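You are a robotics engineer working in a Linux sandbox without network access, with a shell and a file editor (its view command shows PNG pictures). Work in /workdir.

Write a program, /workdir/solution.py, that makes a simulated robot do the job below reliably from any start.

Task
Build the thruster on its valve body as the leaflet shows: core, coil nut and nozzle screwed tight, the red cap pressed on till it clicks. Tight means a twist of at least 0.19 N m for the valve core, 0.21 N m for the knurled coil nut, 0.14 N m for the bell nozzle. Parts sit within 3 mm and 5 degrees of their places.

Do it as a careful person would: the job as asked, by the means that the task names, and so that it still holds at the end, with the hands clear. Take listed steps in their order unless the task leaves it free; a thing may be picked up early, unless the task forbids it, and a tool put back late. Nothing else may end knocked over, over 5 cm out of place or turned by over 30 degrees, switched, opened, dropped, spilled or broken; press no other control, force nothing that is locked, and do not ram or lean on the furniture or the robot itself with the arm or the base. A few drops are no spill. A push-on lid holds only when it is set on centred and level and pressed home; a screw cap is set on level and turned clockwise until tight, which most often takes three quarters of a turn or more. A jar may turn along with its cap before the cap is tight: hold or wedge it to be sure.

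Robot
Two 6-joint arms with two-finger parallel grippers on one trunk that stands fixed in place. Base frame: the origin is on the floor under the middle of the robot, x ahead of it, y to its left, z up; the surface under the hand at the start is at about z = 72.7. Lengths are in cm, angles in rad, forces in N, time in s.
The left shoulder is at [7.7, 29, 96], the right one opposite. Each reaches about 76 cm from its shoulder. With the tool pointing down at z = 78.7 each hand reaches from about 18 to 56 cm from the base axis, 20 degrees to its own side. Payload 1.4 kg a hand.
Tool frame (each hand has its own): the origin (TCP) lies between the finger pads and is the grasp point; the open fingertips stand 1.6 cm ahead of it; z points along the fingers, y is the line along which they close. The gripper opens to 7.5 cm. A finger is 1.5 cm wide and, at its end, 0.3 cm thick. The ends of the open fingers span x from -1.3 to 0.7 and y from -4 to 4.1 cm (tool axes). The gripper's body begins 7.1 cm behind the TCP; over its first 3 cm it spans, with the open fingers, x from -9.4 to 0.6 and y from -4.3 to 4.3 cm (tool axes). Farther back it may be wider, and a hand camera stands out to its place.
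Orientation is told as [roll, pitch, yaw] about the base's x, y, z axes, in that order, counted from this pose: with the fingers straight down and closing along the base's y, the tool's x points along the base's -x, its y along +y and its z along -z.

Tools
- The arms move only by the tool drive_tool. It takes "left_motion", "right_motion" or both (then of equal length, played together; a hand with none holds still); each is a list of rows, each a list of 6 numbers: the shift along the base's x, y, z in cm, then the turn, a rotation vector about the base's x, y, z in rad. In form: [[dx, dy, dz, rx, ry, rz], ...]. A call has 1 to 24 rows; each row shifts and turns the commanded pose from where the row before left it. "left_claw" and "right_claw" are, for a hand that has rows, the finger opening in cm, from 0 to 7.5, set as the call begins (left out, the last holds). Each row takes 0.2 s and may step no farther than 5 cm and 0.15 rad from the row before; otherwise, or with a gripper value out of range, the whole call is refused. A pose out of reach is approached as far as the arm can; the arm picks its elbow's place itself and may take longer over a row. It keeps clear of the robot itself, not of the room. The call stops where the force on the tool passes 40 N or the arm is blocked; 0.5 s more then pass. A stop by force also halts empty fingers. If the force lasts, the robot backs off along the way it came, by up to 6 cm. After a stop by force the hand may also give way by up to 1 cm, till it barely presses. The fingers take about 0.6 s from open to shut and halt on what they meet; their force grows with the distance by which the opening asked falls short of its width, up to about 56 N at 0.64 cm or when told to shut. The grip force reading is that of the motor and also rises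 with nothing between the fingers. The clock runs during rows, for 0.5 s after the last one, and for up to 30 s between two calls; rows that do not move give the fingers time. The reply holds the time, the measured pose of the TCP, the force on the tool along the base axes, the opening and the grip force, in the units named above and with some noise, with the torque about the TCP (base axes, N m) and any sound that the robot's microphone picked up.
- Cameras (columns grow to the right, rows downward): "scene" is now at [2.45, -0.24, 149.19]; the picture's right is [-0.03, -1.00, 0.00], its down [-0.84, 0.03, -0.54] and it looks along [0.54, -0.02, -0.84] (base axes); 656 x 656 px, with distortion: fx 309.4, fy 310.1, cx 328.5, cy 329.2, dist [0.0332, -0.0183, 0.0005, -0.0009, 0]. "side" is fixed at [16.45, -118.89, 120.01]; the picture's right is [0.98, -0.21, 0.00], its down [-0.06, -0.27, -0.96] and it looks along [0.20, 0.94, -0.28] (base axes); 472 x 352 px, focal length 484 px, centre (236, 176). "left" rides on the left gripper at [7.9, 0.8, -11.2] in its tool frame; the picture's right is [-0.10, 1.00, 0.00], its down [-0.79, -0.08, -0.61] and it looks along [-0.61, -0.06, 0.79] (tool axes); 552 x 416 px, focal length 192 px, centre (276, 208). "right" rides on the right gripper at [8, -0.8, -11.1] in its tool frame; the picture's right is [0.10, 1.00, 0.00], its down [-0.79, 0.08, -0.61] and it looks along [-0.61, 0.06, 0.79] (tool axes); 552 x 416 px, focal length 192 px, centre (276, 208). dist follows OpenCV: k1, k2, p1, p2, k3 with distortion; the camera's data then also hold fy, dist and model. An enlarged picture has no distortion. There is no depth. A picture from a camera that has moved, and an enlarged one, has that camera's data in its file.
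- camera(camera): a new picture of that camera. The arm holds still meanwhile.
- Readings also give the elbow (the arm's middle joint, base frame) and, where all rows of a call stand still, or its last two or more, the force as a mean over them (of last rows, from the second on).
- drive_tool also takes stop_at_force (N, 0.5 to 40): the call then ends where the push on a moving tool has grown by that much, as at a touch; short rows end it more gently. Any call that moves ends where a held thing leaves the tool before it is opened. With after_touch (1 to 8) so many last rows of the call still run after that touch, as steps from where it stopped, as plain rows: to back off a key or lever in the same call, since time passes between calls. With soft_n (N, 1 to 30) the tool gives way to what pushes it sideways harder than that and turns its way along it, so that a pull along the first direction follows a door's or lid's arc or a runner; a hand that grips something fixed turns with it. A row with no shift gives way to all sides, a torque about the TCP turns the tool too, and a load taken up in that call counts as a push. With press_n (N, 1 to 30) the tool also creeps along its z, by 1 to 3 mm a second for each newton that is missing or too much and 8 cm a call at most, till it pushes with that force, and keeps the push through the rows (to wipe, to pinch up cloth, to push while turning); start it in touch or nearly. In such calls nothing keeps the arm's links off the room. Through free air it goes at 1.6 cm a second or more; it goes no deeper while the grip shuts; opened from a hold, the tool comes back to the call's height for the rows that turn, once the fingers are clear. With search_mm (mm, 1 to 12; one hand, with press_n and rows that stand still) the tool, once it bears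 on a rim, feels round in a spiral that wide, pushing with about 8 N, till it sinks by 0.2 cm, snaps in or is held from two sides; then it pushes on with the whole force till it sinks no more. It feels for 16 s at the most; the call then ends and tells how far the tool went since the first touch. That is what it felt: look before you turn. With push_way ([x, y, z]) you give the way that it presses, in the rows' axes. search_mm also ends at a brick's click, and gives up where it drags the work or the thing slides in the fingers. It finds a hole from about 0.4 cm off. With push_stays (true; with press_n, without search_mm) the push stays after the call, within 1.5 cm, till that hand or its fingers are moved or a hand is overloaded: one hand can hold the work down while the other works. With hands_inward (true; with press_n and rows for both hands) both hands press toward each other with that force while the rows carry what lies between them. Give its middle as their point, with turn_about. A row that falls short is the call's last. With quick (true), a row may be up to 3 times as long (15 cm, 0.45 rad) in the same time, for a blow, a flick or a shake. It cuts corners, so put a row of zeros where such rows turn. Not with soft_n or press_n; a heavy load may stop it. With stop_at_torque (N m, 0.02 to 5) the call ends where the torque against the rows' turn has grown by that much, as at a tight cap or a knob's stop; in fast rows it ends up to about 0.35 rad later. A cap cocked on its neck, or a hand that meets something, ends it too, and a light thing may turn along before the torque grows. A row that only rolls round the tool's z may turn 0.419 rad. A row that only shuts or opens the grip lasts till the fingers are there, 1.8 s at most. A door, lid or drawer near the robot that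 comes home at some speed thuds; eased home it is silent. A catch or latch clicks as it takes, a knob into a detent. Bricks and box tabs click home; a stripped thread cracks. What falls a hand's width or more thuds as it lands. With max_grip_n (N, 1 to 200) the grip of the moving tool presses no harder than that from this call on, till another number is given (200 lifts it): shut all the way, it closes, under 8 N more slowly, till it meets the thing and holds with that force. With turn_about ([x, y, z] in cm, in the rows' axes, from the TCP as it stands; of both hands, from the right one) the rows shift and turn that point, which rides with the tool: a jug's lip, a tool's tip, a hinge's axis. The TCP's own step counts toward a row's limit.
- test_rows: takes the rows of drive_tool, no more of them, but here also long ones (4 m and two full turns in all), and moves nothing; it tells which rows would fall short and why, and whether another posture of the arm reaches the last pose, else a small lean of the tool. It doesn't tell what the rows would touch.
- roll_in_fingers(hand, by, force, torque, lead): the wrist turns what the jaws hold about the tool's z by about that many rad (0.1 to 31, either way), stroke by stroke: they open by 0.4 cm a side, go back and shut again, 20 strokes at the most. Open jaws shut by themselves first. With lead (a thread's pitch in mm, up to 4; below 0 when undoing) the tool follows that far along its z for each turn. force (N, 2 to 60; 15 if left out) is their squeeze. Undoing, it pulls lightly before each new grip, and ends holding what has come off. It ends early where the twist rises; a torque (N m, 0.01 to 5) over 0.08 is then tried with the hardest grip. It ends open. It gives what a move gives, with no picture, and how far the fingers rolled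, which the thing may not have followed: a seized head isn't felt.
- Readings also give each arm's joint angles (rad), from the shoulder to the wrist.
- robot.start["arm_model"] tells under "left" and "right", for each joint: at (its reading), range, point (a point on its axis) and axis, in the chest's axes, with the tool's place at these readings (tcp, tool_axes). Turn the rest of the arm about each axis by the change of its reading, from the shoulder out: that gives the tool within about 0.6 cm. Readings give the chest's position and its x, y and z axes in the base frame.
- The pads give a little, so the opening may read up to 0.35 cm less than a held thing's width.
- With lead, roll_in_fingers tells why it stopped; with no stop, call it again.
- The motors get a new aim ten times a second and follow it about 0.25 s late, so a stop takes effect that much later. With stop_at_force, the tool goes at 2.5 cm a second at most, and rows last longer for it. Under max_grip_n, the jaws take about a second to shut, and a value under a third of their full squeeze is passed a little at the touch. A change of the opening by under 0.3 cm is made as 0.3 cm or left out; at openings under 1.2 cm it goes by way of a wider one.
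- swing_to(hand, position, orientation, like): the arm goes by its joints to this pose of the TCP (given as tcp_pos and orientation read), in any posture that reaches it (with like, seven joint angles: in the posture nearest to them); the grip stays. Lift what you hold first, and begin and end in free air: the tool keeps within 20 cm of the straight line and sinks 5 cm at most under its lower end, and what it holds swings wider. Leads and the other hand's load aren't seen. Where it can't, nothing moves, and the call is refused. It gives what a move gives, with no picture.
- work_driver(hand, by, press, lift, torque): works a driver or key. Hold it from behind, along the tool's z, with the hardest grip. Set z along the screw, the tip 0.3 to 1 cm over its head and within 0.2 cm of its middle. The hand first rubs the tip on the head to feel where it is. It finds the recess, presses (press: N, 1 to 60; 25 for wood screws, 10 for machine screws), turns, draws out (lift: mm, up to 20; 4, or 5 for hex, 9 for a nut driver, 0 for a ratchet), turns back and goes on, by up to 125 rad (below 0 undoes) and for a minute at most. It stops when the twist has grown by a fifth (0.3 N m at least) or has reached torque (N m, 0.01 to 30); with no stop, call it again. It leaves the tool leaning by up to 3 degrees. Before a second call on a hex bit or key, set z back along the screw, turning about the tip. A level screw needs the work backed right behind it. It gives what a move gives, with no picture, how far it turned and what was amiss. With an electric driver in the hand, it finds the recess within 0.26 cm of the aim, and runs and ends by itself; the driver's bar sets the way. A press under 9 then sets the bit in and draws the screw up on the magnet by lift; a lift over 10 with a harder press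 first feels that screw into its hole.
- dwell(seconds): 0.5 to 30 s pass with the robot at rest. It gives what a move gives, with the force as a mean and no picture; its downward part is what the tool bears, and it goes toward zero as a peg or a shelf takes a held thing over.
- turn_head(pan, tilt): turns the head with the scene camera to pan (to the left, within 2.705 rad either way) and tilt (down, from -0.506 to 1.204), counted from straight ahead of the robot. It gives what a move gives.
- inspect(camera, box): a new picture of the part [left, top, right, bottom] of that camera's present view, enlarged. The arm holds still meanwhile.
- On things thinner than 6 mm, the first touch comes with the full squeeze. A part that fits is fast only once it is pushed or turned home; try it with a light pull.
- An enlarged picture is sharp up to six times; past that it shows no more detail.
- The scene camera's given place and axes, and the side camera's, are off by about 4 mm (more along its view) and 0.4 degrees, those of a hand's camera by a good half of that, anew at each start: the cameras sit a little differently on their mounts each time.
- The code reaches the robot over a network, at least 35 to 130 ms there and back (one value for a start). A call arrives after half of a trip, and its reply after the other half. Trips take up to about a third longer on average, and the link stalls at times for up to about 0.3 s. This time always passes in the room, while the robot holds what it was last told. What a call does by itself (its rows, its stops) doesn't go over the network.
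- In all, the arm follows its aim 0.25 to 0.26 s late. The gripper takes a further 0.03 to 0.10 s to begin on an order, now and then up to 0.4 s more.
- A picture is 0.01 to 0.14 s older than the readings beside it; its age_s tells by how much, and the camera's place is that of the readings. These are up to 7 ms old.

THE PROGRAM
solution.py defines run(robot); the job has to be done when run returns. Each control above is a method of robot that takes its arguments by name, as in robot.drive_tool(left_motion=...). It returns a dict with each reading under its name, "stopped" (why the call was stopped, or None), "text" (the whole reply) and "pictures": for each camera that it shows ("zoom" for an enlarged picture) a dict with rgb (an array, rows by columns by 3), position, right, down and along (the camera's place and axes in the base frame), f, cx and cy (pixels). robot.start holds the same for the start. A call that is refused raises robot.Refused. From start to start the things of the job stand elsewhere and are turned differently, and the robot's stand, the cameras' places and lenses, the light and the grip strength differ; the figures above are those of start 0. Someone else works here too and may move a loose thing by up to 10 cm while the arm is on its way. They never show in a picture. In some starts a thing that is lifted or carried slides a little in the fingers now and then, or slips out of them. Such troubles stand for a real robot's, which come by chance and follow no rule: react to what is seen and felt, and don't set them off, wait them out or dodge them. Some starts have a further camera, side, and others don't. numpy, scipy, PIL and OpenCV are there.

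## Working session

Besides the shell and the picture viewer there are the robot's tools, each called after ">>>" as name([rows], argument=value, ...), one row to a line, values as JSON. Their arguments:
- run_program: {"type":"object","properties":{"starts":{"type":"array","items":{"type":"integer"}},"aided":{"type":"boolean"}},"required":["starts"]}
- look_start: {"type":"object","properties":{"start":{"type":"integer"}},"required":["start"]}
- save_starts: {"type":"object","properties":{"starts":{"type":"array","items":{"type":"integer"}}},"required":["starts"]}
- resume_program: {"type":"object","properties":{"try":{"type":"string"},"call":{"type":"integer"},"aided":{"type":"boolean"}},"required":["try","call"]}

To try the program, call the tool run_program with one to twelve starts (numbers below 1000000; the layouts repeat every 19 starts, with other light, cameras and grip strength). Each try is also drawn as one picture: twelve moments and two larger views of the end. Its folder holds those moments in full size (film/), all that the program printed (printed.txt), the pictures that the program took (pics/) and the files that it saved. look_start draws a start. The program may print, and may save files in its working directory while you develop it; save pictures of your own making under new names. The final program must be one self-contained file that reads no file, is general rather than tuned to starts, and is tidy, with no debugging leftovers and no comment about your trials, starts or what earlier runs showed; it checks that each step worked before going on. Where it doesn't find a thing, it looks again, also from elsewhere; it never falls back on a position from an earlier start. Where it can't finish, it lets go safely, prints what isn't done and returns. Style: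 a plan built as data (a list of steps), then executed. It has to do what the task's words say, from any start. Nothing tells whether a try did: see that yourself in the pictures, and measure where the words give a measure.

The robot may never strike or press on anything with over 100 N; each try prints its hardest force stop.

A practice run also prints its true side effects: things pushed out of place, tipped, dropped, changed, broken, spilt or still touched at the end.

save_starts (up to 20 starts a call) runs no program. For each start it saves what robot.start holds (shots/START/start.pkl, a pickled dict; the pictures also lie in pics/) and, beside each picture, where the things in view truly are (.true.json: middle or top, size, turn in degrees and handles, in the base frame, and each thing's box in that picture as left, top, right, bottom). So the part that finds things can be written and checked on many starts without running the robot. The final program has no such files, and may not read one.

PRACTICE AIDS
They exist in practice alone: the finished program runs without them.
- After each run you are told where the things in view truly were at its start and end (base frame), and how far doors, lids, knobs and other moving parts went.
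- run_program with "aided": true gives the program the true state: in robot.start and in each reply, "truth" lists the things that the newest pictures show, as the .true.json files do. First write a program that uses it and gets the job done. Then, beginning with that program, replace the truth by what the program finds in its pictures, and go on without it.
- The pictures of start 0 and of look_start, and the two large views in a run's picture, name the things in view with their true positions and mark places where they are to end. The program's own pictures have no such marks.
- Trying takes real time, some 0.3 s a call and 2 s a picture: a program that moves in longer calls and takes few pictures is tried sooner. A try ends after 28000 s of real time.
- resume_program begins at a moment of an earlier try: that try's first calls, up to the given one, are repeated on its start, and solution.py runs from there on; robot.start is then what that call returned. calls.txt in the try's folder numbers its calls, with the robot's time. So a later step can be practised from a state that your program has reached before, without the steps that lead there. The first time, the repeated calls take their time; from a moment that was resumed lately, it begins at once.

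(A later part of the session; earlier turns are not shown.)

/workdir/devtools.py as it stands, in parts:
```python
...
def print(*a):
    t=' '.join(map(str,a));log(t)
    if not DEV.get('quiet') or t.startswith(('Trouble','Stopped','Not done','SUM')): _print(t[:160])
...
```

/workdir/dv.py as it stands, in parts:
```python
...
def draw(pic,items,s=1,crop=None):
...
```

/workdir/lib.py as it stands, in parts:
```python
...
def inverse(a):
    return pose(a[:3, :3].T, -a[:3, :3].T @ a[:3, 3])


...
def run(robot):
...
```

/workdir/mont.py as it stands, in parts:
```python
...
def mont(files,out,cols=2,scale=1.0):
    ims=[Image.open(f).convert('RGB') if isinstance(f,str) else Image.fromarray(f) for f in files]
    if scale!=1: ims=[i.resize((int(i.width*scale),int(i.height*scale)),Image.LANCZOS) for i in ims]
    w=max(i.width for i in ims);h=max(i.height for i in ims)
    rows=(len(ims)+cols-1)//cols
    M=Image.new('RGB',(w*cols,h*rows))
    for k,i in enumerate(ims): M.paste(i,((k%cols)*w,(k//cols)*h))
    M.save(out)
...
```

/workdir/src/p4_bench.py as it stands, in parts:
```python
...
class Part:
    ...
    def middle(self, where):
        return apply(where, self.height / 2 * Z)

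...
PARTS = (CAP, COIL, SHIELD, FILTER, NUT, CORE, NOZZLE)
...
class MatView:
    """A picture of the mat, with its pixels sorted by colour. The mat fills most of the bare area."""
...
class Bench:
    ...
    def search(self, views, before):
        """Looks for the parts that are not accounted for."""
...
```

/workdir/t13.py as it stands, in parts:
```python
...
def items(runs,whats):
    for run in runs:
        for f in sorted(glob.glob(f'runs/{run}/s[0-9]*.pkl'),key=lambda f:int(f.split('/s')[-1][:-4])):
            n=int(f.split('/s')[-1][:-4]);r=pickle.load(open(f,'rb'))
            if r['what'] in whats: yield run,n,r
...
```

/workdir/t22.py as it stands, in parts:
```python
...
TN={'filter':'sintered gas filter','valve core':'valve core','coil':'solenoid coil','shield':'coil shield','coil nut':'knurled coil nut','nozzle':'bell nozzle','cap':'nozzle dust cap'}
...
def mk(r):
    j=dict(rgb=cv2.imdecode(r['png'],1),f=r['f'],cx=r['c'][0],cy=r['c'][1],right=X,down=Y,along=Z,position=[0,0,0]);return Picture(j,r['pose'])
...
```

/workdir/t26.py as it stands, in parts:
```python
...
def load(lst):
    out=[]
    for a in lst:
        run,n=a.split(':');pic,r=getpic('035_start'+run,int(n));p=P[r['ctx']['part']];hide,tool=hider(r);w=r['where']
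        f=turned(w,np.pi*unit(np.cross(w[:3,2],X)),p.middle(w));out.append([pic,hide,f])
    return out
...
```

```bash
cd /workdir && export OMP_NUM_THREADS=1 OPENBLAS_NUM_THREADS=1; grep -h -E "SUM|fixtures" runs/036*/log.txt | cut -c1-100; cat > t31.py <<'EOF'
from t22 import *
def one(run):
    out=[];ims=[]
    for f in sorted(glob.glob(run+'/hand*.pkl'),key=lambda f:int(f.split('hand')[1][:-4])):
        r=pickle.load(open(f,'rb'));b=object.__new__(Bench);b.body,b.leaflet,b.mounted,b.scores,b.loose=r['body'],r['leaflet'],{},{},{}
        pic=mk(r['shots'][0]);t0=time.time();v=MatView(pic,r['area']);b.search([v],{});s=''
        lo,hi=r['area'].min(0)[:2],r['area'].max(0)[:2]
        for p in PARTS:
            c=np.array(r['truth'][TN[p.name]]['centre']);inside=((c[:2]>lo)&(c[:2]<hi)).all();x=b.loose.get(p)
            if x is None: s+=' MISS-%s(%.2f)'%(p.name[-4:],b.scores[p].quality) if inside else ''
            else:
                e=np.linalg.norm(p.middle(x)-c);s+=' %s%s(%.2f %.1f)'%('' if e<2 else 'FALSE-',p.name[-4:],b.scores[p].quality,e)
        out.append('%s %s %.0fs%s'%(run[9:],r['area'].mean(0)[:2],time.time()-t0,s))
        ims.append(draw(pic,[(p.shape,inverse(pic.pose)@x) for p,x in b.loose.items()]))
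    mont(ims,'v/%s.png'%run[5:],4,.6);return out
if __name__=='__main__':
    with Pool(4) as p: print('\n'.join(sum(p.map(one,sorted(glob.glob('runs/036*'))),[])))
EOF
python t31.py
```

```text
6@7 fixtures 0.79 0.83 [57.70 -5.63]
10@10 fixtures 0.80 0.77 [57.62 -5.56]
14@13 fixtures 0.80 0.83 [57.44 -5.45]
44@66 SUM survey 2 [0.74 0.70 0.79 0.83 0.86 0.60 0.63]
6@7 fixtures 0.69 0.75 [51.25 8.97]
10@10 fixtures 0.70 0.78 [51.34 8.97]
14@12 fixtures 0.70 0.78 [51.27 8.96]
42@61 SUM survey 2 [0.74 0.74 0.81 0.82 0.88 0.50 0.61]
6@7 fixtures 0.81 0.92 [51.38 4.12]
10@10 fixtures 0.83 0.91 [51.24 4.27]
14@13 fixtures 0.84 0.92 [51.28 3.89]
44@68 SUM survey 2 [0.75 0.73 0.74 0.83 0.87 0.51 0.63]
6@7 fixtures 0.79 0.82 [56.87 9.10]
10@10 fixtures 0.80 0.85 [57.00 9.22]
14@12 fixtures 0.80 0.82 [56.85 9.15]
43@66 SUM survey 2 [0.65 0.68 0.81 0.82 0.77 0.52 0.58]
6@8 fixtures 0.73 0.83 [56.21 8.86]
34@54 SUM survey 0 [0.75 0.76 0.88 0.81 0.90 0.57 0.59]
6@7 fixtures 0.80 0.88 [51.45 3.99]
36@59 SUM survey 0 [0.70 0.65 0.78 0.82 0.89 0.48 0.57]
6@7 fixtures 0.76 0.90 [56.89 8.98]
34@56 SUM survey 0 [0.76 0.74 0.85 0.83 0.92 0.59 0.65]
6@6 fixtures 0.85 0.88 [51.78 4.19]
10@10 fixtures 0.84 0.89 [51.62 4.13]
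14@13 fixtures 0.85 0.88 [51.76 4.08]
44@68 SUM survey 2 [0.77 0.74 0.87 0.83 0.86 0.45 0.63]
start0 [32. 12.] 12s cap(0.76 0.7) coil(0.74 0.7) FALSE-ield(0.41 33.5)  nut(0.81 1.0) core(0.41 1.8) FALSE-zzle(0.40 3.0)
start0 [55. 12.] 8s cap(0.79 0.8) ield(0.77 1.8) lter(0.81 1.2)  nut(0.88 1.1) zzle(0.62 1.5)
start0 [54. 39.] 3s cap(0.79 1.0) coil(0.81 1.0)
start0 [32. 39.] 8s cap(0.73 1.1) coil(0.83 1.0) FALSE- nut(0.41 32.9)
start0 [ 32. -12.] 5s cap(0.42 0.3) ield(0.82 0.8) lter(0.80 0.6)  nut(0.83 0.5) core(0.58 0.6) zzle(0.59 0.6)
start0 [ 55. -12.] 10s cap(0.73 0.7) lter(0.81 0.7)  nut(0.79 0.6) core(0.64 0.5) MISS-zzle(0.39)
start0 [ 54. -39.] 5s ield(0.84 0.6) FALSE- nut(0.49 28.1) core(0.66 0.5)
start0 [ 32. -39.] 13s ield(0.83 0.1) FALSE- nut(0.47 27.6) core(0.43 0.2) FALSE-zzle(0.42 33.5)
start10 [32. 12.] 9s cap(0.70 1.0) ield(0.76 0.8) lter(0.81 0.9)  nut(0.71 1.0) core(0.54 1.0) zzle(0.62 1.2)
start10 [55. 12.] 11s  nut(0.84 0.6) FALSE-core(0.40 104.7) FALSE-zzle(0.40 12.7)
start10 [54. 39.] 10s MISS-cap(0.00) zzle(0.66 1.0)
start10 [32. 39.] 9s cap(0.76 1.3) coil(0.81 1.1) FALSE- nut(0.41 28.3) FALSE-zzle(0.41 3.2)
start10 [ 32. -12.] 14s FALSE-coil(0.57 2.1) ield(0.68 1.2) lter(0.68 1.5)  nut(0.60 1.5) FALSE-zzle(0.43 11.2)
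start10 [ 55. -12.] 12s lter(0.71 1.1)  nut(0.58 1.4)
start10 [ 54. -39.] 3s
start10 [ 32. -39.] 6s FALSE- nut(0.41 29.5)
start11 [32. 12.] 13s cap(0.48 1.0) coil(0.66 0.9) lter(0.69 1.0)  nut(0.72 1.0) FALSE-zzle(0.49 58.6)
start11 [55. 12.] 9s cap(0.75 0.6) lter(0.75 0.9)  nut(0.85 0.7)
start11 [54. 39.] 4s FALSE- nut(0.54 30.5) MISS-zzle(0.00)
start11 [32. 39.] 5s cap(0.74 1.2) coil(0.65 1.1) FALSE- nut(0.43 26.4) zzle(0.55 1.0)
start11 [ 32. -12.] 13s cap(0.60 1.3) FALSE-coil(0.57 34.2)  nut(0.76 1.1) FALSE-core(0.50 80.3) FALSE-zzle(0.40 17.3)
start11 [ 55. -12.] 13s cap(0.67 1.3) FALSE-ield(0.42 26.4) MISS-lter(0.00)  nut(0.70 1.0) MISS-core(0.32) FALSE-zzle(0.41 56.7)
start11 [ 54. -39.] 4s ield(0.75 1.3) FALSE- nut(0.45 53.0)
start11 [ 32. -39.] 9s FALSE-ield(0.75 2.0)
start12 [32. 12.] 12s cap(0.67 0.3) ield(0.76 0.6) FALSE- nut(0.51 38.8) core(0.45 1.0) FALSE-zzle(0.40 68.1)
start12 [55. 12.] 11s ield(0.77 0.4) lter(0.78 0.4)  nut(0.72 0.4) core(0.47 0.4)
start12 [54. 39.] 8s coil(0.71 0.4)
start12 [32. 39.] 8s cap(0.73 0.7) coil(0.73 0.7) zzle(0.62 0.6)
start12 [ 32. -12.] 13s cap(0.63 0.7) FALSE-coil(0.54 21.4) ield(0.68 0.4) lter(0.78 0.2)  nut(0.76 0.2) FALSE-core(0.49 56.7) FALSE-zzle(0.46 84.7)
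start12 [ 55. -12.] 14s coil(0.57 1.4) ield(0.69 0.2) MISS-lter(0.00) FALSE- nut(0.45 35.6) core(0.51 0.3)
start12 [ 54. -39.] 3s  nut(0.83 0.4)
start12 [ 32. -39.] 10s  nut(0.68 0.8) FALSE-zzle(0.41 75.4)
start15 [32. 12.] 2s coil(0.79 1.0) ield(0.82 1.0)  nut(0.83 0.9) core(0.63 0.9) zzle(0.62 1.0)
start15 [55. 12.] 13s coil(0.76 0.7) ield(0.79 0.8)  nut(0.93 0.7) FALSE-core(0.40 123.9) FALSE-zzle(0.50 114.2)
start15 [54. 39.] 7s cap(0.80 0.8) coil(0.87 1.1) lter(0.82 0.9)
start15 [32. 39.] 13s cap(0.75 1.2) coil(0.76 1.7) FALSE-ield(0.46 43.9) FALSE- nut(0.52 36.3)
start15 [ 32. -12.] 10s coil(0.41 1.9) ield(0.77 1.2)  nut(0.58 1.3) zzle(0.56 1.3)
start15 [ 55. -12.] 11s FALSE-coil(0.60 2.2) ield(0.70 1.2)  nut(0.64 1.7)
start15 [ 54. -39.] 1s
start15 [ 32. -39.] 6s
start17 [32. 12.] 9s cap(0.75 0.8) FALSE-ield(0.44 33.6) MISS-lter(0.00)  nut(0.83 0.8) core(0.45 1.2) zzle(0.65 0.7)
start17 [55. 12.] 9s ield(0.84 0.8) FALSE- nut(0.56 89.5) core(0.56 1.1)
start17 [54. 39.] 3s coil(0.71 0.6)
start17 [32. 39.] 5s cap(0.73 1.3) coil(0.81 1.3)
start17 [ 32. -12.] 9s FALSE-coil(0.58 17.1) ield(0.83 0.5) lter(0.53 0.7)  nut(0.72 0.8) core(0.50 0.6) zzle(0.59 0.9)
start17 [ 55. -12.] 13s MISS-ield(0.24) lter(0.81 0.9)  nut(0.72 0.8) core(0.53 0.7) FALSE-zzle(0.42 34.1)
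start17 [ 54. -39.] 8s FALSE- nut(0.41 50.2) core(0.55 1.0)
start17 [ 32. -39.] 10s ield(0.66 1.7)
start3 [32. 12.] 12s cap(0.75 0.3) coil(0.64 0.3) ield(0.67 0.6)  nut(0.74 0.2) core(0.49 0.6) zzle(0.55 0.5)
start3 [55. 12.] 8s cap(0.71 0.1) ield(0.75 0.4)  nut(0.73 0.2) zzle(0.56 0.4)
start3 [54. 39.] 5s cap(0.72 0.4) MISS-coil(0.00) lter(0.75 0.4)
start3 [32. 39.] 10s cap(0.71 1.0) coil(0.78 0.8) lter(0.73 1.0) FALSE- nut(0.49 51.1)
start3 [ 32. -12.] 14s FALSE-coil(0.47 94.7) ield(0.76 0.3) FALSE-lter(0.47 66.4)  nut(0.63 0.6) core(0.52 0.3) zzle(0.54 0.7)
start3 [ 55. -12.] 9s cap(0.64 1.2) ield(0.78 0.3) lter(0.66 1.1)  nut(0.64 0.5) zzle(0.65 0.5)
start3 [ 54. -39.] 4s FALSE- nut(0.42 44.6)
start3 [ 32. -39.] 7s ield(0.72 1.0) core(0.53 0.6)
start7 [32. 12.] 10s ield(0.74 0.7) lter(0.81 0.5) FALSE- nut(0.50 22.8) core(0.63 0.5) FALSE-zzle(0.49 22.9)
start7 [55. 12.] 7s cap(0.81 0.4) ield(0.71 0.5)  nut(0.74 0.6) zzle(0.66 0.6)
start7 [54. 39.] 4s
start7 [32. 39.] 8s coil(0.67 0.7) lter(0.79 0.9) FALSE- nut(0.40 46.1)
start7 [ 32. -12.] 15s cap(0.40 1.0) coil(0.66 1.3) ield(0.79 0.4) lter(0.51 0.6)  nut(0.56 0.5) core(0.45 0.7) zzle(0.50 0.7)
start7 [ 55. -12.] 8s cap(0.64 0.9)  nut(0.76 0.4) FALSE-core(0.40 45.5) zzle(0.66 0.4)
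start7 [ 54. -39.] 4s FALSE- nut(0.40 20.5)
start7 [ 32. -39.] 4s  nut(0.67 1.5) FALSE-zzle(0.44 42.9)
```

View /workdir/v/036_start10.png

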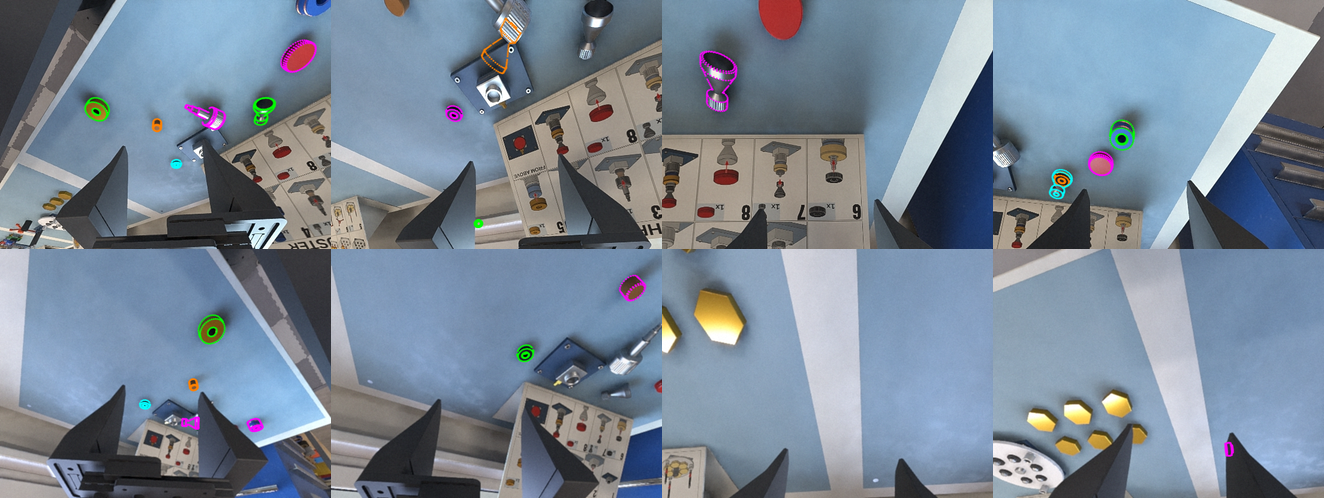

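```bash
cd /workdir; ls; wc -l src/*; cat mk.sh
```

```text
an10.py
an11.py
an12.py
an13.py
an14.py
an15.py
an16.py
an2.py
an3.py
an4.py
an5.py
an6.py
an7.py
an8.py
an9.py
c1.py
c2.py
c3.py
devtools.py
dv.py
e1.py
e10.py
e11.py
e12.py
e13.py
e14.py
e15.py
e16.py
e17.py
e2.py
e3.py
e4.py
e5.py
e6.py
e7.py
e8.py
e9.py
edit.py
explib.py
fit0.py
kin.py
lib.py
mk.sh
mont.py
pics
runs
shots
solution.py
src
src_ctx3
src_ctx4
src_ctx5
src_ctx6
start0
sv.py
t1.py
t10.py
t11.py
t12.py
t13.py
t14.py
t15.py
t16.py
t17.py
t18.py
t19.py
t2.py
t20.py
t21.py
t22.py
t23.py
t24.py
t25.py
t26.py
t27.py
t28.py
t29.py
t2b.py
t3.py
t30.py
t31.py
t4.py
t5.py
t6.py
t7.py
t8.py
t9.py
v
  136 src/p1_geometry.py
  312 src/p2_vision.py
  241 src/p3_arm.py
  249 src/p4_bench.py
  150 src/p5_planner.py
  565 src/p6_work.py
   36 src/p7_plan.py
 1689 total
#!/bin/sh
cd /workdir; cat src/p* > lib.py; cat lib.py devtools.py $1 > solution.py; python -c "import ast;ast.parse(open('solution.py').read())"
```

```bash
cd /workdir; cat src/p1_geometry.py src/p2_vision.py
```

```text
"""Builds the cold gas thruster on its valve body, step by step as the leaflet shows.

Lengths are in cm, angles in rad. A pose is a 4 x 4 matrix. A part's own frame has its
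origin in the middle of its foot and z along its axis, pointing up once it is mounted.
"""
import itertools
from contextlib import suppress
from dataclasses import dataclass, replace
from functools import partial
from typing import Callable

import cv2
import numpy as np
from scipy.linalg import block_diag
from scipy.optimize import least_squares
from scipy.spatial.transform import Rotation

DEG = np.pi / 180
X, Y, Z = np.eye(3)


class Trouble(Exception):
    """A step did not work out."""


# ------------------------------------------------------------------ geometry

def rot(vector):
    return cv2.Rodrigues(np.asarray(vector, float))[0]


def rotvec(matrix):
    return Rotation.from_matrix(matrix).as_rotvec()


def unit(vector):
    return vector / np.linalg.norm(vector, axis=-1, keepdims=True)


def pose(axes=np.eye(3), place=(0, 0, 0)):
    result = np.eye(4)
    result[:3, :3], result[:3, 3] = axes, place
    return result


def inverse(a):
    return pose(a[:3, :3].T, -a[:3, :3].T @ a[:3, 3])


def apply(a, points):
    return np.asarray(points, float) @ a[:3, :3].T + a[:3, 3]


def shifted(a, by):
    return pose(a[:3, :3], a[:3, 3] + by)


def raised(a, height):
    """A pose shifted along its own z."""
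    return a @ pose(place=height * Z)


def turned(a, vector, about):
    turn = rot(vector)
    return pose(turn @ a[:3, :3], about + turn @ (a[:3, 3] - about))


def between(a, b, share):
    turn = rotvec(b[:3, :3] @ a[:3, :3].T)
    return pose(rot(share * turn) @ a[:3, :3], a[:3, 3] + share * (b[:3, 3] - a[:3, 3]))


def turn_onto(a, b):
    """The shortest rotation vector that takes direction a to direction b."""
    axis = np.cross(a, b)
    size = np.linalg.norm(axis)
    return axis / max(size, 1e-12) * np.arctan2(size, a @ b)


def heading(vector):
    return np.arctan2(vector[1], vector[0])


# ------------------------------------------------------------------ kinematics

FINGERS_DOWN = np.diag([-1.0, 1.0, -1.0])
SHOULDER_OUT, UPPER_ARM, FOREARM, FOREARM_KINK, WRIST_LINK = 2.0, 26.4, 25.224, 0.2402, 7.4
WRIST_TO_TCP = np.array([4.4, 0.0, 16.63])
JOINT_LOW = np.array([-2.5, -1.536, 0.6, -1.536, -1.536, -2.059])
JOINT_HIGH = np.array([2.5, 2.059, 3.054, 1.536, 1.536, 2.059])


def attitude(azimuth, lean):
    """Tool axes with the fingers closing level and leaning from straight down to an azimuth."""
    return rot(azimuth * Z) @ rot(-lean * Y) @ FINGERS_DOWN


def forward(joints):
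    """The tool's pose, counted from the arm's first axis at the shoulder's height."""
    swing, shoulder, elbow, pitch, sway, roll = joints
    fore, hand = shoulder + elbow - FOREARM_KINK, shoulder + elbow + pitch - np.pi
    out = SHOULDER_OUT + UPPER_ARM * np.sin(shoulder) + FOREARM * np.sin(fore) - WRIST_LINK * np.sin(hand)
    up = UPPER_ARM * np.cos(shoulder) + FOREARM * np.cos(fore) - WRIST_LINK * np.cos(hand)
    axes = rot(swing * Z) @ rot(hand * Y) @ rot(sway * X) @ rot(roll * Z) @ FINGERS_DOWN
    return pose(axes, np.array([out * np.cos(swing), out * np.sin(swing), up]) + axes @ WRIST_TO_TCP)


def backward(poses):
    """Joint angles for one pose or an array of poses; too far away, the elbow is straight."""
    axes = poses[..., :3, :3]
    wrist = poses[..., :3, 3] - axes @ WRIST_TO_TCP
    swing = np.arctan2(wrist[..., 1], wrist[..., 0])
    cos, sin = np.cos(swing)[..., None], np.sin(swing)[..., None]
    m = axes @ FINGERS_DOWN
    radial, sideways = cos * m[..., 0, :] + sin * m[..., 1, :], cos * m[..., 1, :] - sin * m[..., 0, :]
    hand = np.arctan2(radial[..., 2], m[..., 2, 2])
    sway = -np.arcsin(np.clip(sideways[..., 2], -1, 1))
    roll = np.arctan2(sideways[..., 0], sideways[..., 1])
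    out = np.hypot(wrist[..., 0], wrist[..., 1]) + WRIST_LINK * np.sin(hand) - SHOULDER_OUT
    up = wrist[..., 2] + WRIST_LINK * np.cos(hand)
    bend = np.arccos(np.clip((out ** 2 + up ** 2 - UPPER_ARM ** 2 - FOREARM ** 2) / (2 * UPPER_ARM * FOREARM), -1, 1))
    shoulder = np.arctan2(out, up) - np.arctan2(FOREARM * np.sin(bend), UPPER_ARM + FOREARM * np.cos(bend))
    elbow = bend + FOREARM_KINK
    return np.stack([swing, shoulder, elbow, hand + np.pi - shoulder - elbow, sway, roll], -1)


def twist(a, b):
    """Shift and turn that take pose a to pose b."""
    return np.r_[b[:3, 3] - a[:3, 3], rotvec(b[:3, :3] @ a[:3, :3].T)]


def jacobian(joints):
    here = forward(joints)
    return np.array([twist(here, forward(joints + step)) for step in 1e-4 * np.eye(6)]).T / 1e-4


# ------------------------------------------------------------------ shapes

SIGHT_STEPS = np.r_[np.arange(0.06, 1.0, 0.08), np.arange(1.0, 4.0, 0.15), np.arange(4.0, 14.0, 0.35)]


def sight_lines(points, eye):
    return points[:, None] + SIGHT_STEPS[:, None] * unit(eye - points)[:, None]


class Shape:
    """A thing as a camera sees it: turned solids and blocks, and the rings and lines on them.

    A turned solid is (x, y, outside, inside), each side a list of (radius, z) from the foot up.
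    A ring is (x, y, radius, z), a line two points, a block its lowest and its highest corner.
    """

    def __init__(self, solids=(), rings=(), blocks=(), lines=()):
        self.solids = [(x, y, np.array(outside, float), np.array(inside, float).reshape(-1, 2))
                       for x, y, outside, inside in solids]
        self.rings = np.array(rings, float).reshape(-1, 4)
        self.blocks = np.array(blocks, float).reshape(-1, 2, 3)
        self.lines = np.array(lines, float).reshape(-1, 2, 3)
        self.flanks = [(x, y, *a, *b) for x, y, outside, _ in self.solids
                       for a, b in zip(outside, outside[1:]) if b[1] - a[1] > 0.55]

    def carrying(self, other, height):
        solids = [(x, y, outside + (0, height), inside + (0, height)) for x, y, outside, inside in other.solids]
        return Shape(self.solids + solids, np.vstack([self.rings, other.rings + (0, 0, 0, height)]),
                     self.blocks, self.lines)

    def contains(self, points, slack=0.03):
        hit = np.zeros(points.shape[:-1], bool)
        for x, y, outside, inside in self.solids:
            near = (points[..., 2] > outside[0, 1] + slack) & (points[..., 2] < outside[-1, 1] - slack)
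            chosen = points[near]
            radius, z = np.hypot(chosen[:, 0] - x, chosen[:, 1] - y), chosen[:, 2]
            solid = radius < np.interp(z, outside[:, 1], outside[:, 0]) - slack
            if len(inside):
                solid &= radius > np.interp(z, inside[:, 1], inside[:, 0], -1, -1) + slack
            hit[near] |= solid
        for low, high in self.blocks:
            hit |= ((points > low + slack) & (points < high - slack)).all(-1)
        return hit

    def hull(self):
        """Points round each ring."""
        angle = np.linspace(0, 2 * np.pi, 12, endpoint=False)
        return np.vstack([np.c_[x + radius * np.cos(angle), y + radius * np.sin(angle), np.full(12, z)]
                          for x, y, radius, z in self.rings])

    def edges(self, eye):
        """Points on the edges that can be seen from the eye, and the edges' directions there."""
        points, directions, lines = [], [], list(self.lines)
        for x, y, radius, z in self.rings:
            count = int(10 + 14 * radius)
            angle = heading(eye - (x, y, 0)) + (np.arange(count) + 0.5) * 2 * np.pi / count
            cos, sin = np.cos(angle), np.sin(angle)
            points.append(np.c_[x + radius * cos, y + radius * sin, np.full(count, z)])
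            directions.append(np.c_[-sin, cos, np.zeros(count)])
        for x, y, r1, z1, r2, z2 in self.flanks:
            grazing = (r1 + (r2 - r1) / (z2 - z1) * (eye[2] - z1)) / np.hypot(eye[0] - x, eye[1] - y)
            for side in (-1, 1) if abs(grazing) < 0.95 else ():
                angle = heading(eye - (x, y, 0)) + side * np.arccos(grazing)
                lines.append(np.array([(x + r * np.cos(angle), y + r * np.sin(angle), z)
                                       for r, z in ((r1, z1), (r2, z2))]))
        for a, b in lines:
            count = int(min(3 + 3 * np.linalg.norm(b - a), 14))
            points.append(a + (np.arange(1, count + 1) / (count + 1))[:, None] * (b - a))
            directions.append(np.tile(unit(b - a), (count, 1)))
        points, directions = np.vstack(points), np.vstack(directions)
        seen = ~self.contains(sight_lines(points, eye)).any(1)
        return points[seen], directions[seen]


def turned_shape(outside, inside, rings):
    return Shape([(0, 0, outside, inside)], [(0, 0, radius, z) for radius, z in rings])


def valve_body():
    def rim(x, y, z):
        corners = [(-x, -y, z), (x, -y, z), (x, y, z), (-x, y, z)]
        return list(zip(corners, corners[1:] + corners[:1]))

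    signs = list(itertools.product((-1, 1), repeat=2))
    screws = [(3.6 * a, 5.1 * b) for a, b in signs]
    boss = (0, 0, [(1.41, 3.2), (1.41, 4.45), (1.345, 4.55)], [(1.05, 3.3), (1.05, 4.47), (1.11, 4.55)])
    return Shape(solids=[boss] + [(x, y, [(0.39, 0.9), (0.39, 1.4)], []) for x, y in screws],
                 rings=[(0, 0, 1.345, 4.55), (0, 0, 1.11, 4.55)]
                 + [(x, y, radius, 1.4) for x, y in screws for radius in (0.195, 0.385)],
                 blocks=[((-4.42, -5.92, 0), (4.42, 5.92, 0.96)), ((-2.14, -2.14, 0), (2.14, 2.14, 3.26))],
                 lines=rim(4.42, 5.92, 0.96) + rim(2.14, 2.14, 3.26)
                 + [((2.14 * a, 2.14 * b, 1.0), (2.14 * a, 2.14 * b, 3.2)) for a, b in signs])


def finger_outline(gap):
    pad = [(0.45, 0, 1.57), (-0.53, 0, 1.57), (-0.78, 0, 1.34), (-1.75, 0, 0.25), (-2.84, 0, -1.46)]
    back = [(0.55, 0.08, 1.5), (0.55, 0.18, 1.58), (0.55, 0.28, 1.51), (0.55, 0.49, 0.29), (0.55, 0.76, -1.22)]
    chains = [(np.array(chain) + gap / 2 * Y) * (1, side, 1) for chain in (pad, back) for side in (-1, 1)]
    return Shape(lines=[line for chain in chains for line in zip(chain, chain[1:])])


BODY, PLATE_TOP, BOSS_TOP = valve_body(), 0.96, 4.55
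LEAFLET_CORNERS = np.array([(0, -21, 0.2), (0, 21, 0.2), (15.2, 21, 26.4), (15.2, -21, 26.4)])
LEAFLET = Shape(lines=[(a + (b - a) * share, a + (b - a) * (share + 0.5)) for share in (0, 0.5)
                       for a, b in zip(LEAFLET_CORNERS, np.roll(LEAFLET_CORNERS, 1, 0))])
FILTER_SHAPE = turned_shape(
    outside=[(0.88, 0), (1.0, 0.12), (1.0, 2.48), (0.88, 2.6)],
    inside=[],
    rings=[(0.88, 0), (1.0, 0.12), (1.0, 2.48), (0.88, 2.6)])
CORE_SHAPE = turned_shape(
    outside=[(2.0, 0), (2.1, 0.1), (2.14, 0.35), (2.14, 2.47), (2.1, 2.48), (2.1, 3.2), (2.0, 3.3), (0.8, 3.301),
             (0.8, 6.2), (0.58, 6.35), (0.58, 7.83), (0.38, 7.98), (0.38, 9.0), (0.3, 9.1)],
    inside=[(1.6, 0), (1.47, 0.15), (1.47, 2.6)],
    rings=[(2.0, 0), (1.47, 0.15), (2.14, 0.35), (2.14, 2.47), (2.1, 2.7), (2.1, 3.2), (0.8, 6.2), (0.58, 7.83),
           (0.3, 9.1)])
COIL_SHAPE = turned_shape(
    outside=[(1.95, 0), (2.0, 0.05), (2.0, 2.75), (1.95, 2.8)],
    inside=[(0.99, 0), (0.85, 0.15), (0.85, 2.65), (0.99, 2.8)],
    rings=[(2.0, 0.05), (0.99, 0), (1.95, 2.8), (0.99, 2.8), (0.85, 2.65)])
SHIELD_SHAPE = turned_shape(
    outside=[(2.4, 0), (2.4, 1.85), (2.36, 1.9)],
    inside=[(2.06, 0), (2.06, 1.5), (0.86, 1.501), (0.86, 1.9)],
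    rings=[(2.4, 0), (2.06, 0), (2.36, 1.9), (0.87, 1.9)])
NUT_SHAPE = turned_shape(
    outside=[(0.94, 0), (0.97, 0.05), (0.97, 0.295), (1.45, 0.296), (1.55, 0.395), (1.55, 1.225), (1.455, 1.38)],
    inside=[(0.73, 0), (0.635, 0.1), (0.635, 1.33), (0.685, 1.38)],
    rings=[(0.94, 0), (0.73, 0), (0.97, 0.295), (1.49, 0.315), (1.455, 1.38), (0.685, 1.38), (0.635, 1.33)])
NOZZLE_SHAPE = turned_shape(
    outside=[(1.15, 0), (1.23, 0.08), (1.23, 1.36), (0.53, 1.93), (1.35, 3.5), (1.86, 4.6), (1.9, 4.61), (1.9, 5.42),
             (1.82, 5.5)],
    inside=[(0.3, 2.2), (1.68, 5.5)],
    rings=[(1.23, 0.08), (0.45, 0), (1.23, 1.36), (1.9, 4.6), (1.9, 5.42), (1.68, 5.5)])
CAP_SHAPE = turned_shape(
    outside=[(2.22, 0), (2.265, 0.05), (2.265, 1.48), (2.15, 1.6)],
    inside=[(2.08, 0), (1.92, 0.16), (1.92, 1.16)],
    rings=[(2.265, 0.05), (2.08, 0), (1.92, 0.16), (1.92, 1.16), (2.265, 0.97), (2.265, 1.48), (2.15, 1.6)])


# ------------------------------------------------------------------ pictures

EDGE_BINS = 8


@dataclass
class Match:
    """Where a shape stands, and how much of its outline the picture bears out."""
    pose: np.ndarray
    quality: float


@dataclass
class Leeway:
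    """How far a shape may be off a guess: within a plane and across it, tilted against it and turned in it."""
    normal: np.ndarray
    sideways: float
    across: float
    tilt: float
    turn: float

    def firmness(self):
        along = np.outer(self.normal, self.normal)
        flat = np.eye(3) - along
        return block_diag(flat / self.sideways ** 2 + along / self.across ** 2,
                          flat / self.tilt ** 2 + along / self.turn ** 2)


class Picture:
    def __init__(self, shot, where=None):
        self.rgb, self.focal = np.asarray(shot["rgb"], np.uint8), shot["f"]
        self.centre = np.array([shot["cx"], shot["cy"]], float)
        self.size = np.array(self.rgb.shape[1::-1])
        axes = np.array([shot["right"], shot["down"], shot["along"]]).T
        self.pose = pose(Rotation.from_matrix(axes).as_matrix(), shot["position"]) if where is None else where
        self.soft = cv2.GaussianBlur(self.rgb.astype(np.float32), (0, 0), 0.8)
        self.grain = 1.5 + 1.5 * np.median(np.linalg.norm(np.diff(self.soft[::4], axis=1), axis=2))
        self.edge_maps = {}

    def pixels(self, points):
        return points[..., :2] / np.maximum(points[..., 2:], 0.1) * self.focal + self.centre

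    def rays(self, pixels):
        return np.concatenate([(pixels - self.centre) / self.focal, np.ones_like(pixels[..., :1])], -1)

    def outline(self, shape, where, cover=None):
        """A shape's visible edge points in the camera's frame, their pixels and their normals."""
        points, directions = shape.edges(inverse(where)[:3, 3])
        points, directions = apply(where, points), directions @ where[:3, :3].T
        pixels = self.pixels(points)
        along = unit(self.pixels(points + 1e-3 * directions) - pixels + 1e-12)
        keep = ((pixels > 2) & (pixels < self.size - 2)).all(1)
        if cover:
            keep &= ~cover(sight_lines(points, np.zeros(3))).any(1)
        return points[keep], pixels[keep], along[keep, ::-1] * (-1, 1)

    def nearest_edges(self, pixels, normals, spread):
        """For each pixel: the way along its normal to the likeliest edge, and how clear that is."""
        steps = np.arange(-int(2.5 * spread + 2), int(2.5 * spread + 2) + 0.1, 0.5)
        strips = []
        for aside in (-1.5, 0.0, 1.5):
            at = pixels[:, None] + steps[:, None] * normals[:, None] + aside * (normals[:, ::-1] * (1, -1))[:, None]
            at = (at - 0.5).astype(np.float32)
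            strips.append(cv2.remap(self.soft, at[..., 0], at[..., 1], cv2.INTER_LINEAR, None, cv2.BORDER_REPLICATE))
        mean = sum(strips) / 3
        across = np.linalg.norm(mean[:, 2:] - mean[:, :-2], axis=2)
        along = np.linalg.norm(strips[2] - strips[0], axis=2)[:, 2:-2] / 3
        before, peak, after = across[:, :-2], across[:, 1:-1], across[:, 2:]
        crest = (peak > before) & (peak >= after)
        offset = steps[2:-2] + crest * 0.25 * (before - after) / np.minimum(before - 2 * peak + after, -1e-6)
        clear = crest * peak ** 2 / (peak ** 2 + 4 * along ** 2 + self.grain ** 2)
        best = np.arange(len(pixels)), (clear * peak ** 0.3 * np.exp(-0.5 * (offset / spread) ** 2)).argmax(1)
        return offset[best], clear[best]

    def edge_map(self, shrink):
        """How clearly an edge of each direction runs near each pixel of the shrunk picture."""
        if shrink not in self.edge_maps:
            small = cv2.resize(self.soft, None, fx=1 / shrink, fy=1 / shrink, interpolation=cv2.INTER_AREA)
            du, dv = (cv2.Sobel(small, cv2.CV_32F, *order) / 8 for order in ((1, 0), (0, 1)))
            uu, uv, vv = (du * du).sum(2), (du * dv).sum(2), (dv * dv).sum(2)
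            energy = uu + vv
            clear = energy / (energy + 2 * self.grain ** 2 + 0.5 * cv2.blur(energy, (7, 7)))
            maps = []
            for angle in np.arange(EDGE_BINS) * np.pi / EDGE_BINS:
                cos, sin = float(np.cos(angle)), float(np.sin(angle))
                share = (cos * cos * uu + 2 * cos * sin * uv + sin * sin * vv) / (energy + 1e-6)
                maps.append(cv2.GaussianBlur(cv2.dilate(clear * share ** 4, np.ones((3, 3))), (0, 0), 0.7))
            self.edge_maps[shrink] = np.pad(maps, ((0, 0), (0, 200 // shrink), (0, 200 // shrink)))
        return self.edge_maps[shrink]

    def slide(self, shape, where, leeway, cover=None):
        """Slides the outline within the leeway's plane to where it meets the most edges."""
        points, pixels, normals = self.outline(shape, where, cover)
        if len(points) < 20:
            return Match(where, 0.0)
        shrink = int(np.clip(pixels.std(0).max() / 14, 1, 4))
        maps = self.edge_map(shrink)
        count = int(leeway.sideways * self.focal / points[:, 2].mean() / shrink / 1.3) + 1
        steps = np.linspace(-leeway.sideways, leeway.sideways, 2 * count + 1)
        shifts = np.dstack(np.meshgrid(steps, steps)).reshape(-1, 2) @ np.linalg.svd(leeway.normal[None])[2][1:]
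        moves = np.round((self.pixels(points.mean(0) + shifts) - self.pixels(points.mean(0))) / shrink).astype(int)
        bins = np.round(np.arctan2(normals[:, 1], normals[:, 0]) * EDGE_BINS / np.pi).astype(int) % EDGE_BINS
        cells = np.ravel_multi_index((bins, *(pixels[:, ::-1] / shrink).astype(int).T), maps.shape, "clip")
        score = maps.take(cells + (moves @ (1, maps.shape[2]))[:, None], mode="clip").mean(1)
        return Match(shifted(where, shifts[score.argmax()]), float(score.max()))

    def fit(self, shape, where, leeway, cover=None, spreads=(4, 3, 3, 2, 1.5, 1, 1, 1)):
        """Draws the outline onto the picture's edges, in all six ways that the leeway allows."""
        start, firmness = where, leeway.firmness()
        for spread in spreads:
            points, pixels, normals = self.outline(shape, where, cover)
            if len(points) < 20:
                return Match(where, 0.0)
            offset, clear = self.nearest_edges(pixels, normals, spread)
            middle = points.mean(0)
            slope = np.c_[normals, -(normals * (pixels - self.centre)).sum(1) / self.focal] * self.focal / points[:, 2:]
            slopes = np.c_[slope, np.cross(points - middle, slope)]
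            home = np.r_[apply(start @ inverse(where), middle) - middle, rotvec(start[:3, :3] @ where[:3, :3].T)]
            step = np.zeros(6)
            for _ in range(4):
                weight = clear / (1 + ((slopes @ step - offset) / (0.6 * spread)) ** 2) / (1.5 * spread) ** 2
                step = np.linalg.solve(slopes.T @ (weight[:, None] * slopes) + firmness,
                                       slopes.T @ (weight * offset) + firmness @ home)
            where = shifted(turned(where, step[3:], middle), step[:3])
        return Match(where, float(np.mean(clear * np.exp(-0.5 * (slopes @ step - offset) ** 2))))

    def locate(self, shape, guesses, leeway, cover=None, tries=3):
        """The best match near any of the guesses. Poses, leeway and cover are in the base frame."""
        back = inverse(self.pose)
        leeway = replace(leeway, normal=back[:3, :3] @ leeway.normal)
        hides = cover and (lambda points: cover(apply(self.pose, points)))
        slid = sorted((self.slide(shape, back @ guess, leeway, hides) for guess in guesses), key=lambda m: -m.quality)
        best = max((self.fit(shape, match.pose, leeway, hides) for match in slid[:tries]), key=lambda m: m.quality)
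        return Match(self.pose @ best.pose, best.quality)

    def refine(self, shape, match, leeway, cover=None):
        """Tries the match nearer and farther too: only its size tells how far away a thing is."""
        sight = unit(match.pose[:3, 3] - self.pose[:3, 3])
        guesses = [shifted(match.pose, depth * sight) for depth in (-0.6, -0.3, 0, 0.3, 0.6)]
        return self.locate(shape, guesses, replace(leeway, normal=sight, sideways=0.12, across=0.4), cover, len(guesses))

    def region(self, points):
        """The pixels within the hull of points in the base frame."""
        mask = np.zeros(self.rgb.shape[:2], np.uint8)
        corners = np.clip(self.pixels(apply(inverse(self.pose), points)), -3000, 3000).astype(np.int32)
        return cv2.fillConvexPoly(mask, cv2.convexHull(corners), 1).astype(bool)

    def at_height(self, pixels, height):
        rays = self.rays(np.asarray(pixels, float)) @ self.pose[:3, :3].T
        return self.pose[:3, 3] + rays * (height - self.pose[2, 3]) / rays[..., 2:]


class Camera:
    """Takes enlarged pictures of chosen places."""

    def __init__(self, robot, name):
        self.robot, self.name, self.whole = robot, name, Picture(robot.start["pictures"][name])

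    def turn(self, pan, tilt):
        self.robot.turn_head(pan=pan, tilt=tilt)
        self.whole = Picture(self.robot.camera(camera=self.name)["pictures"][self.name])

    def picture(self, points, rim, where=None):
        """A picture of the points and of rim cm round them. A camera that moves is told where it is."""
        view = self.whole
        seen = apply(inverse(view.pose if where is None else where), points).reshape(-1, 3)
        depth = np.maximum(seen[:, 2:], 3.0)
        low, high = ((seen[:, :2] - rim) / depth).min(0), ((seen[:, :2] + rim) / depth).max(0)
        size = view.size * np.clip(((high - low) * view.focal / view.size).max(), 1 / 6, 1)
        corner = np.clip((low + high) / 2 * view.focal + view.centre - size / 2, 0, view.size - size)
        reply = self.robot.inspect(camera=self.name, box=np.round(np.r_[corner, corner + size]).astype(int).tolist())
        return Picture(reply["pictures"]["zoom"], where)
```

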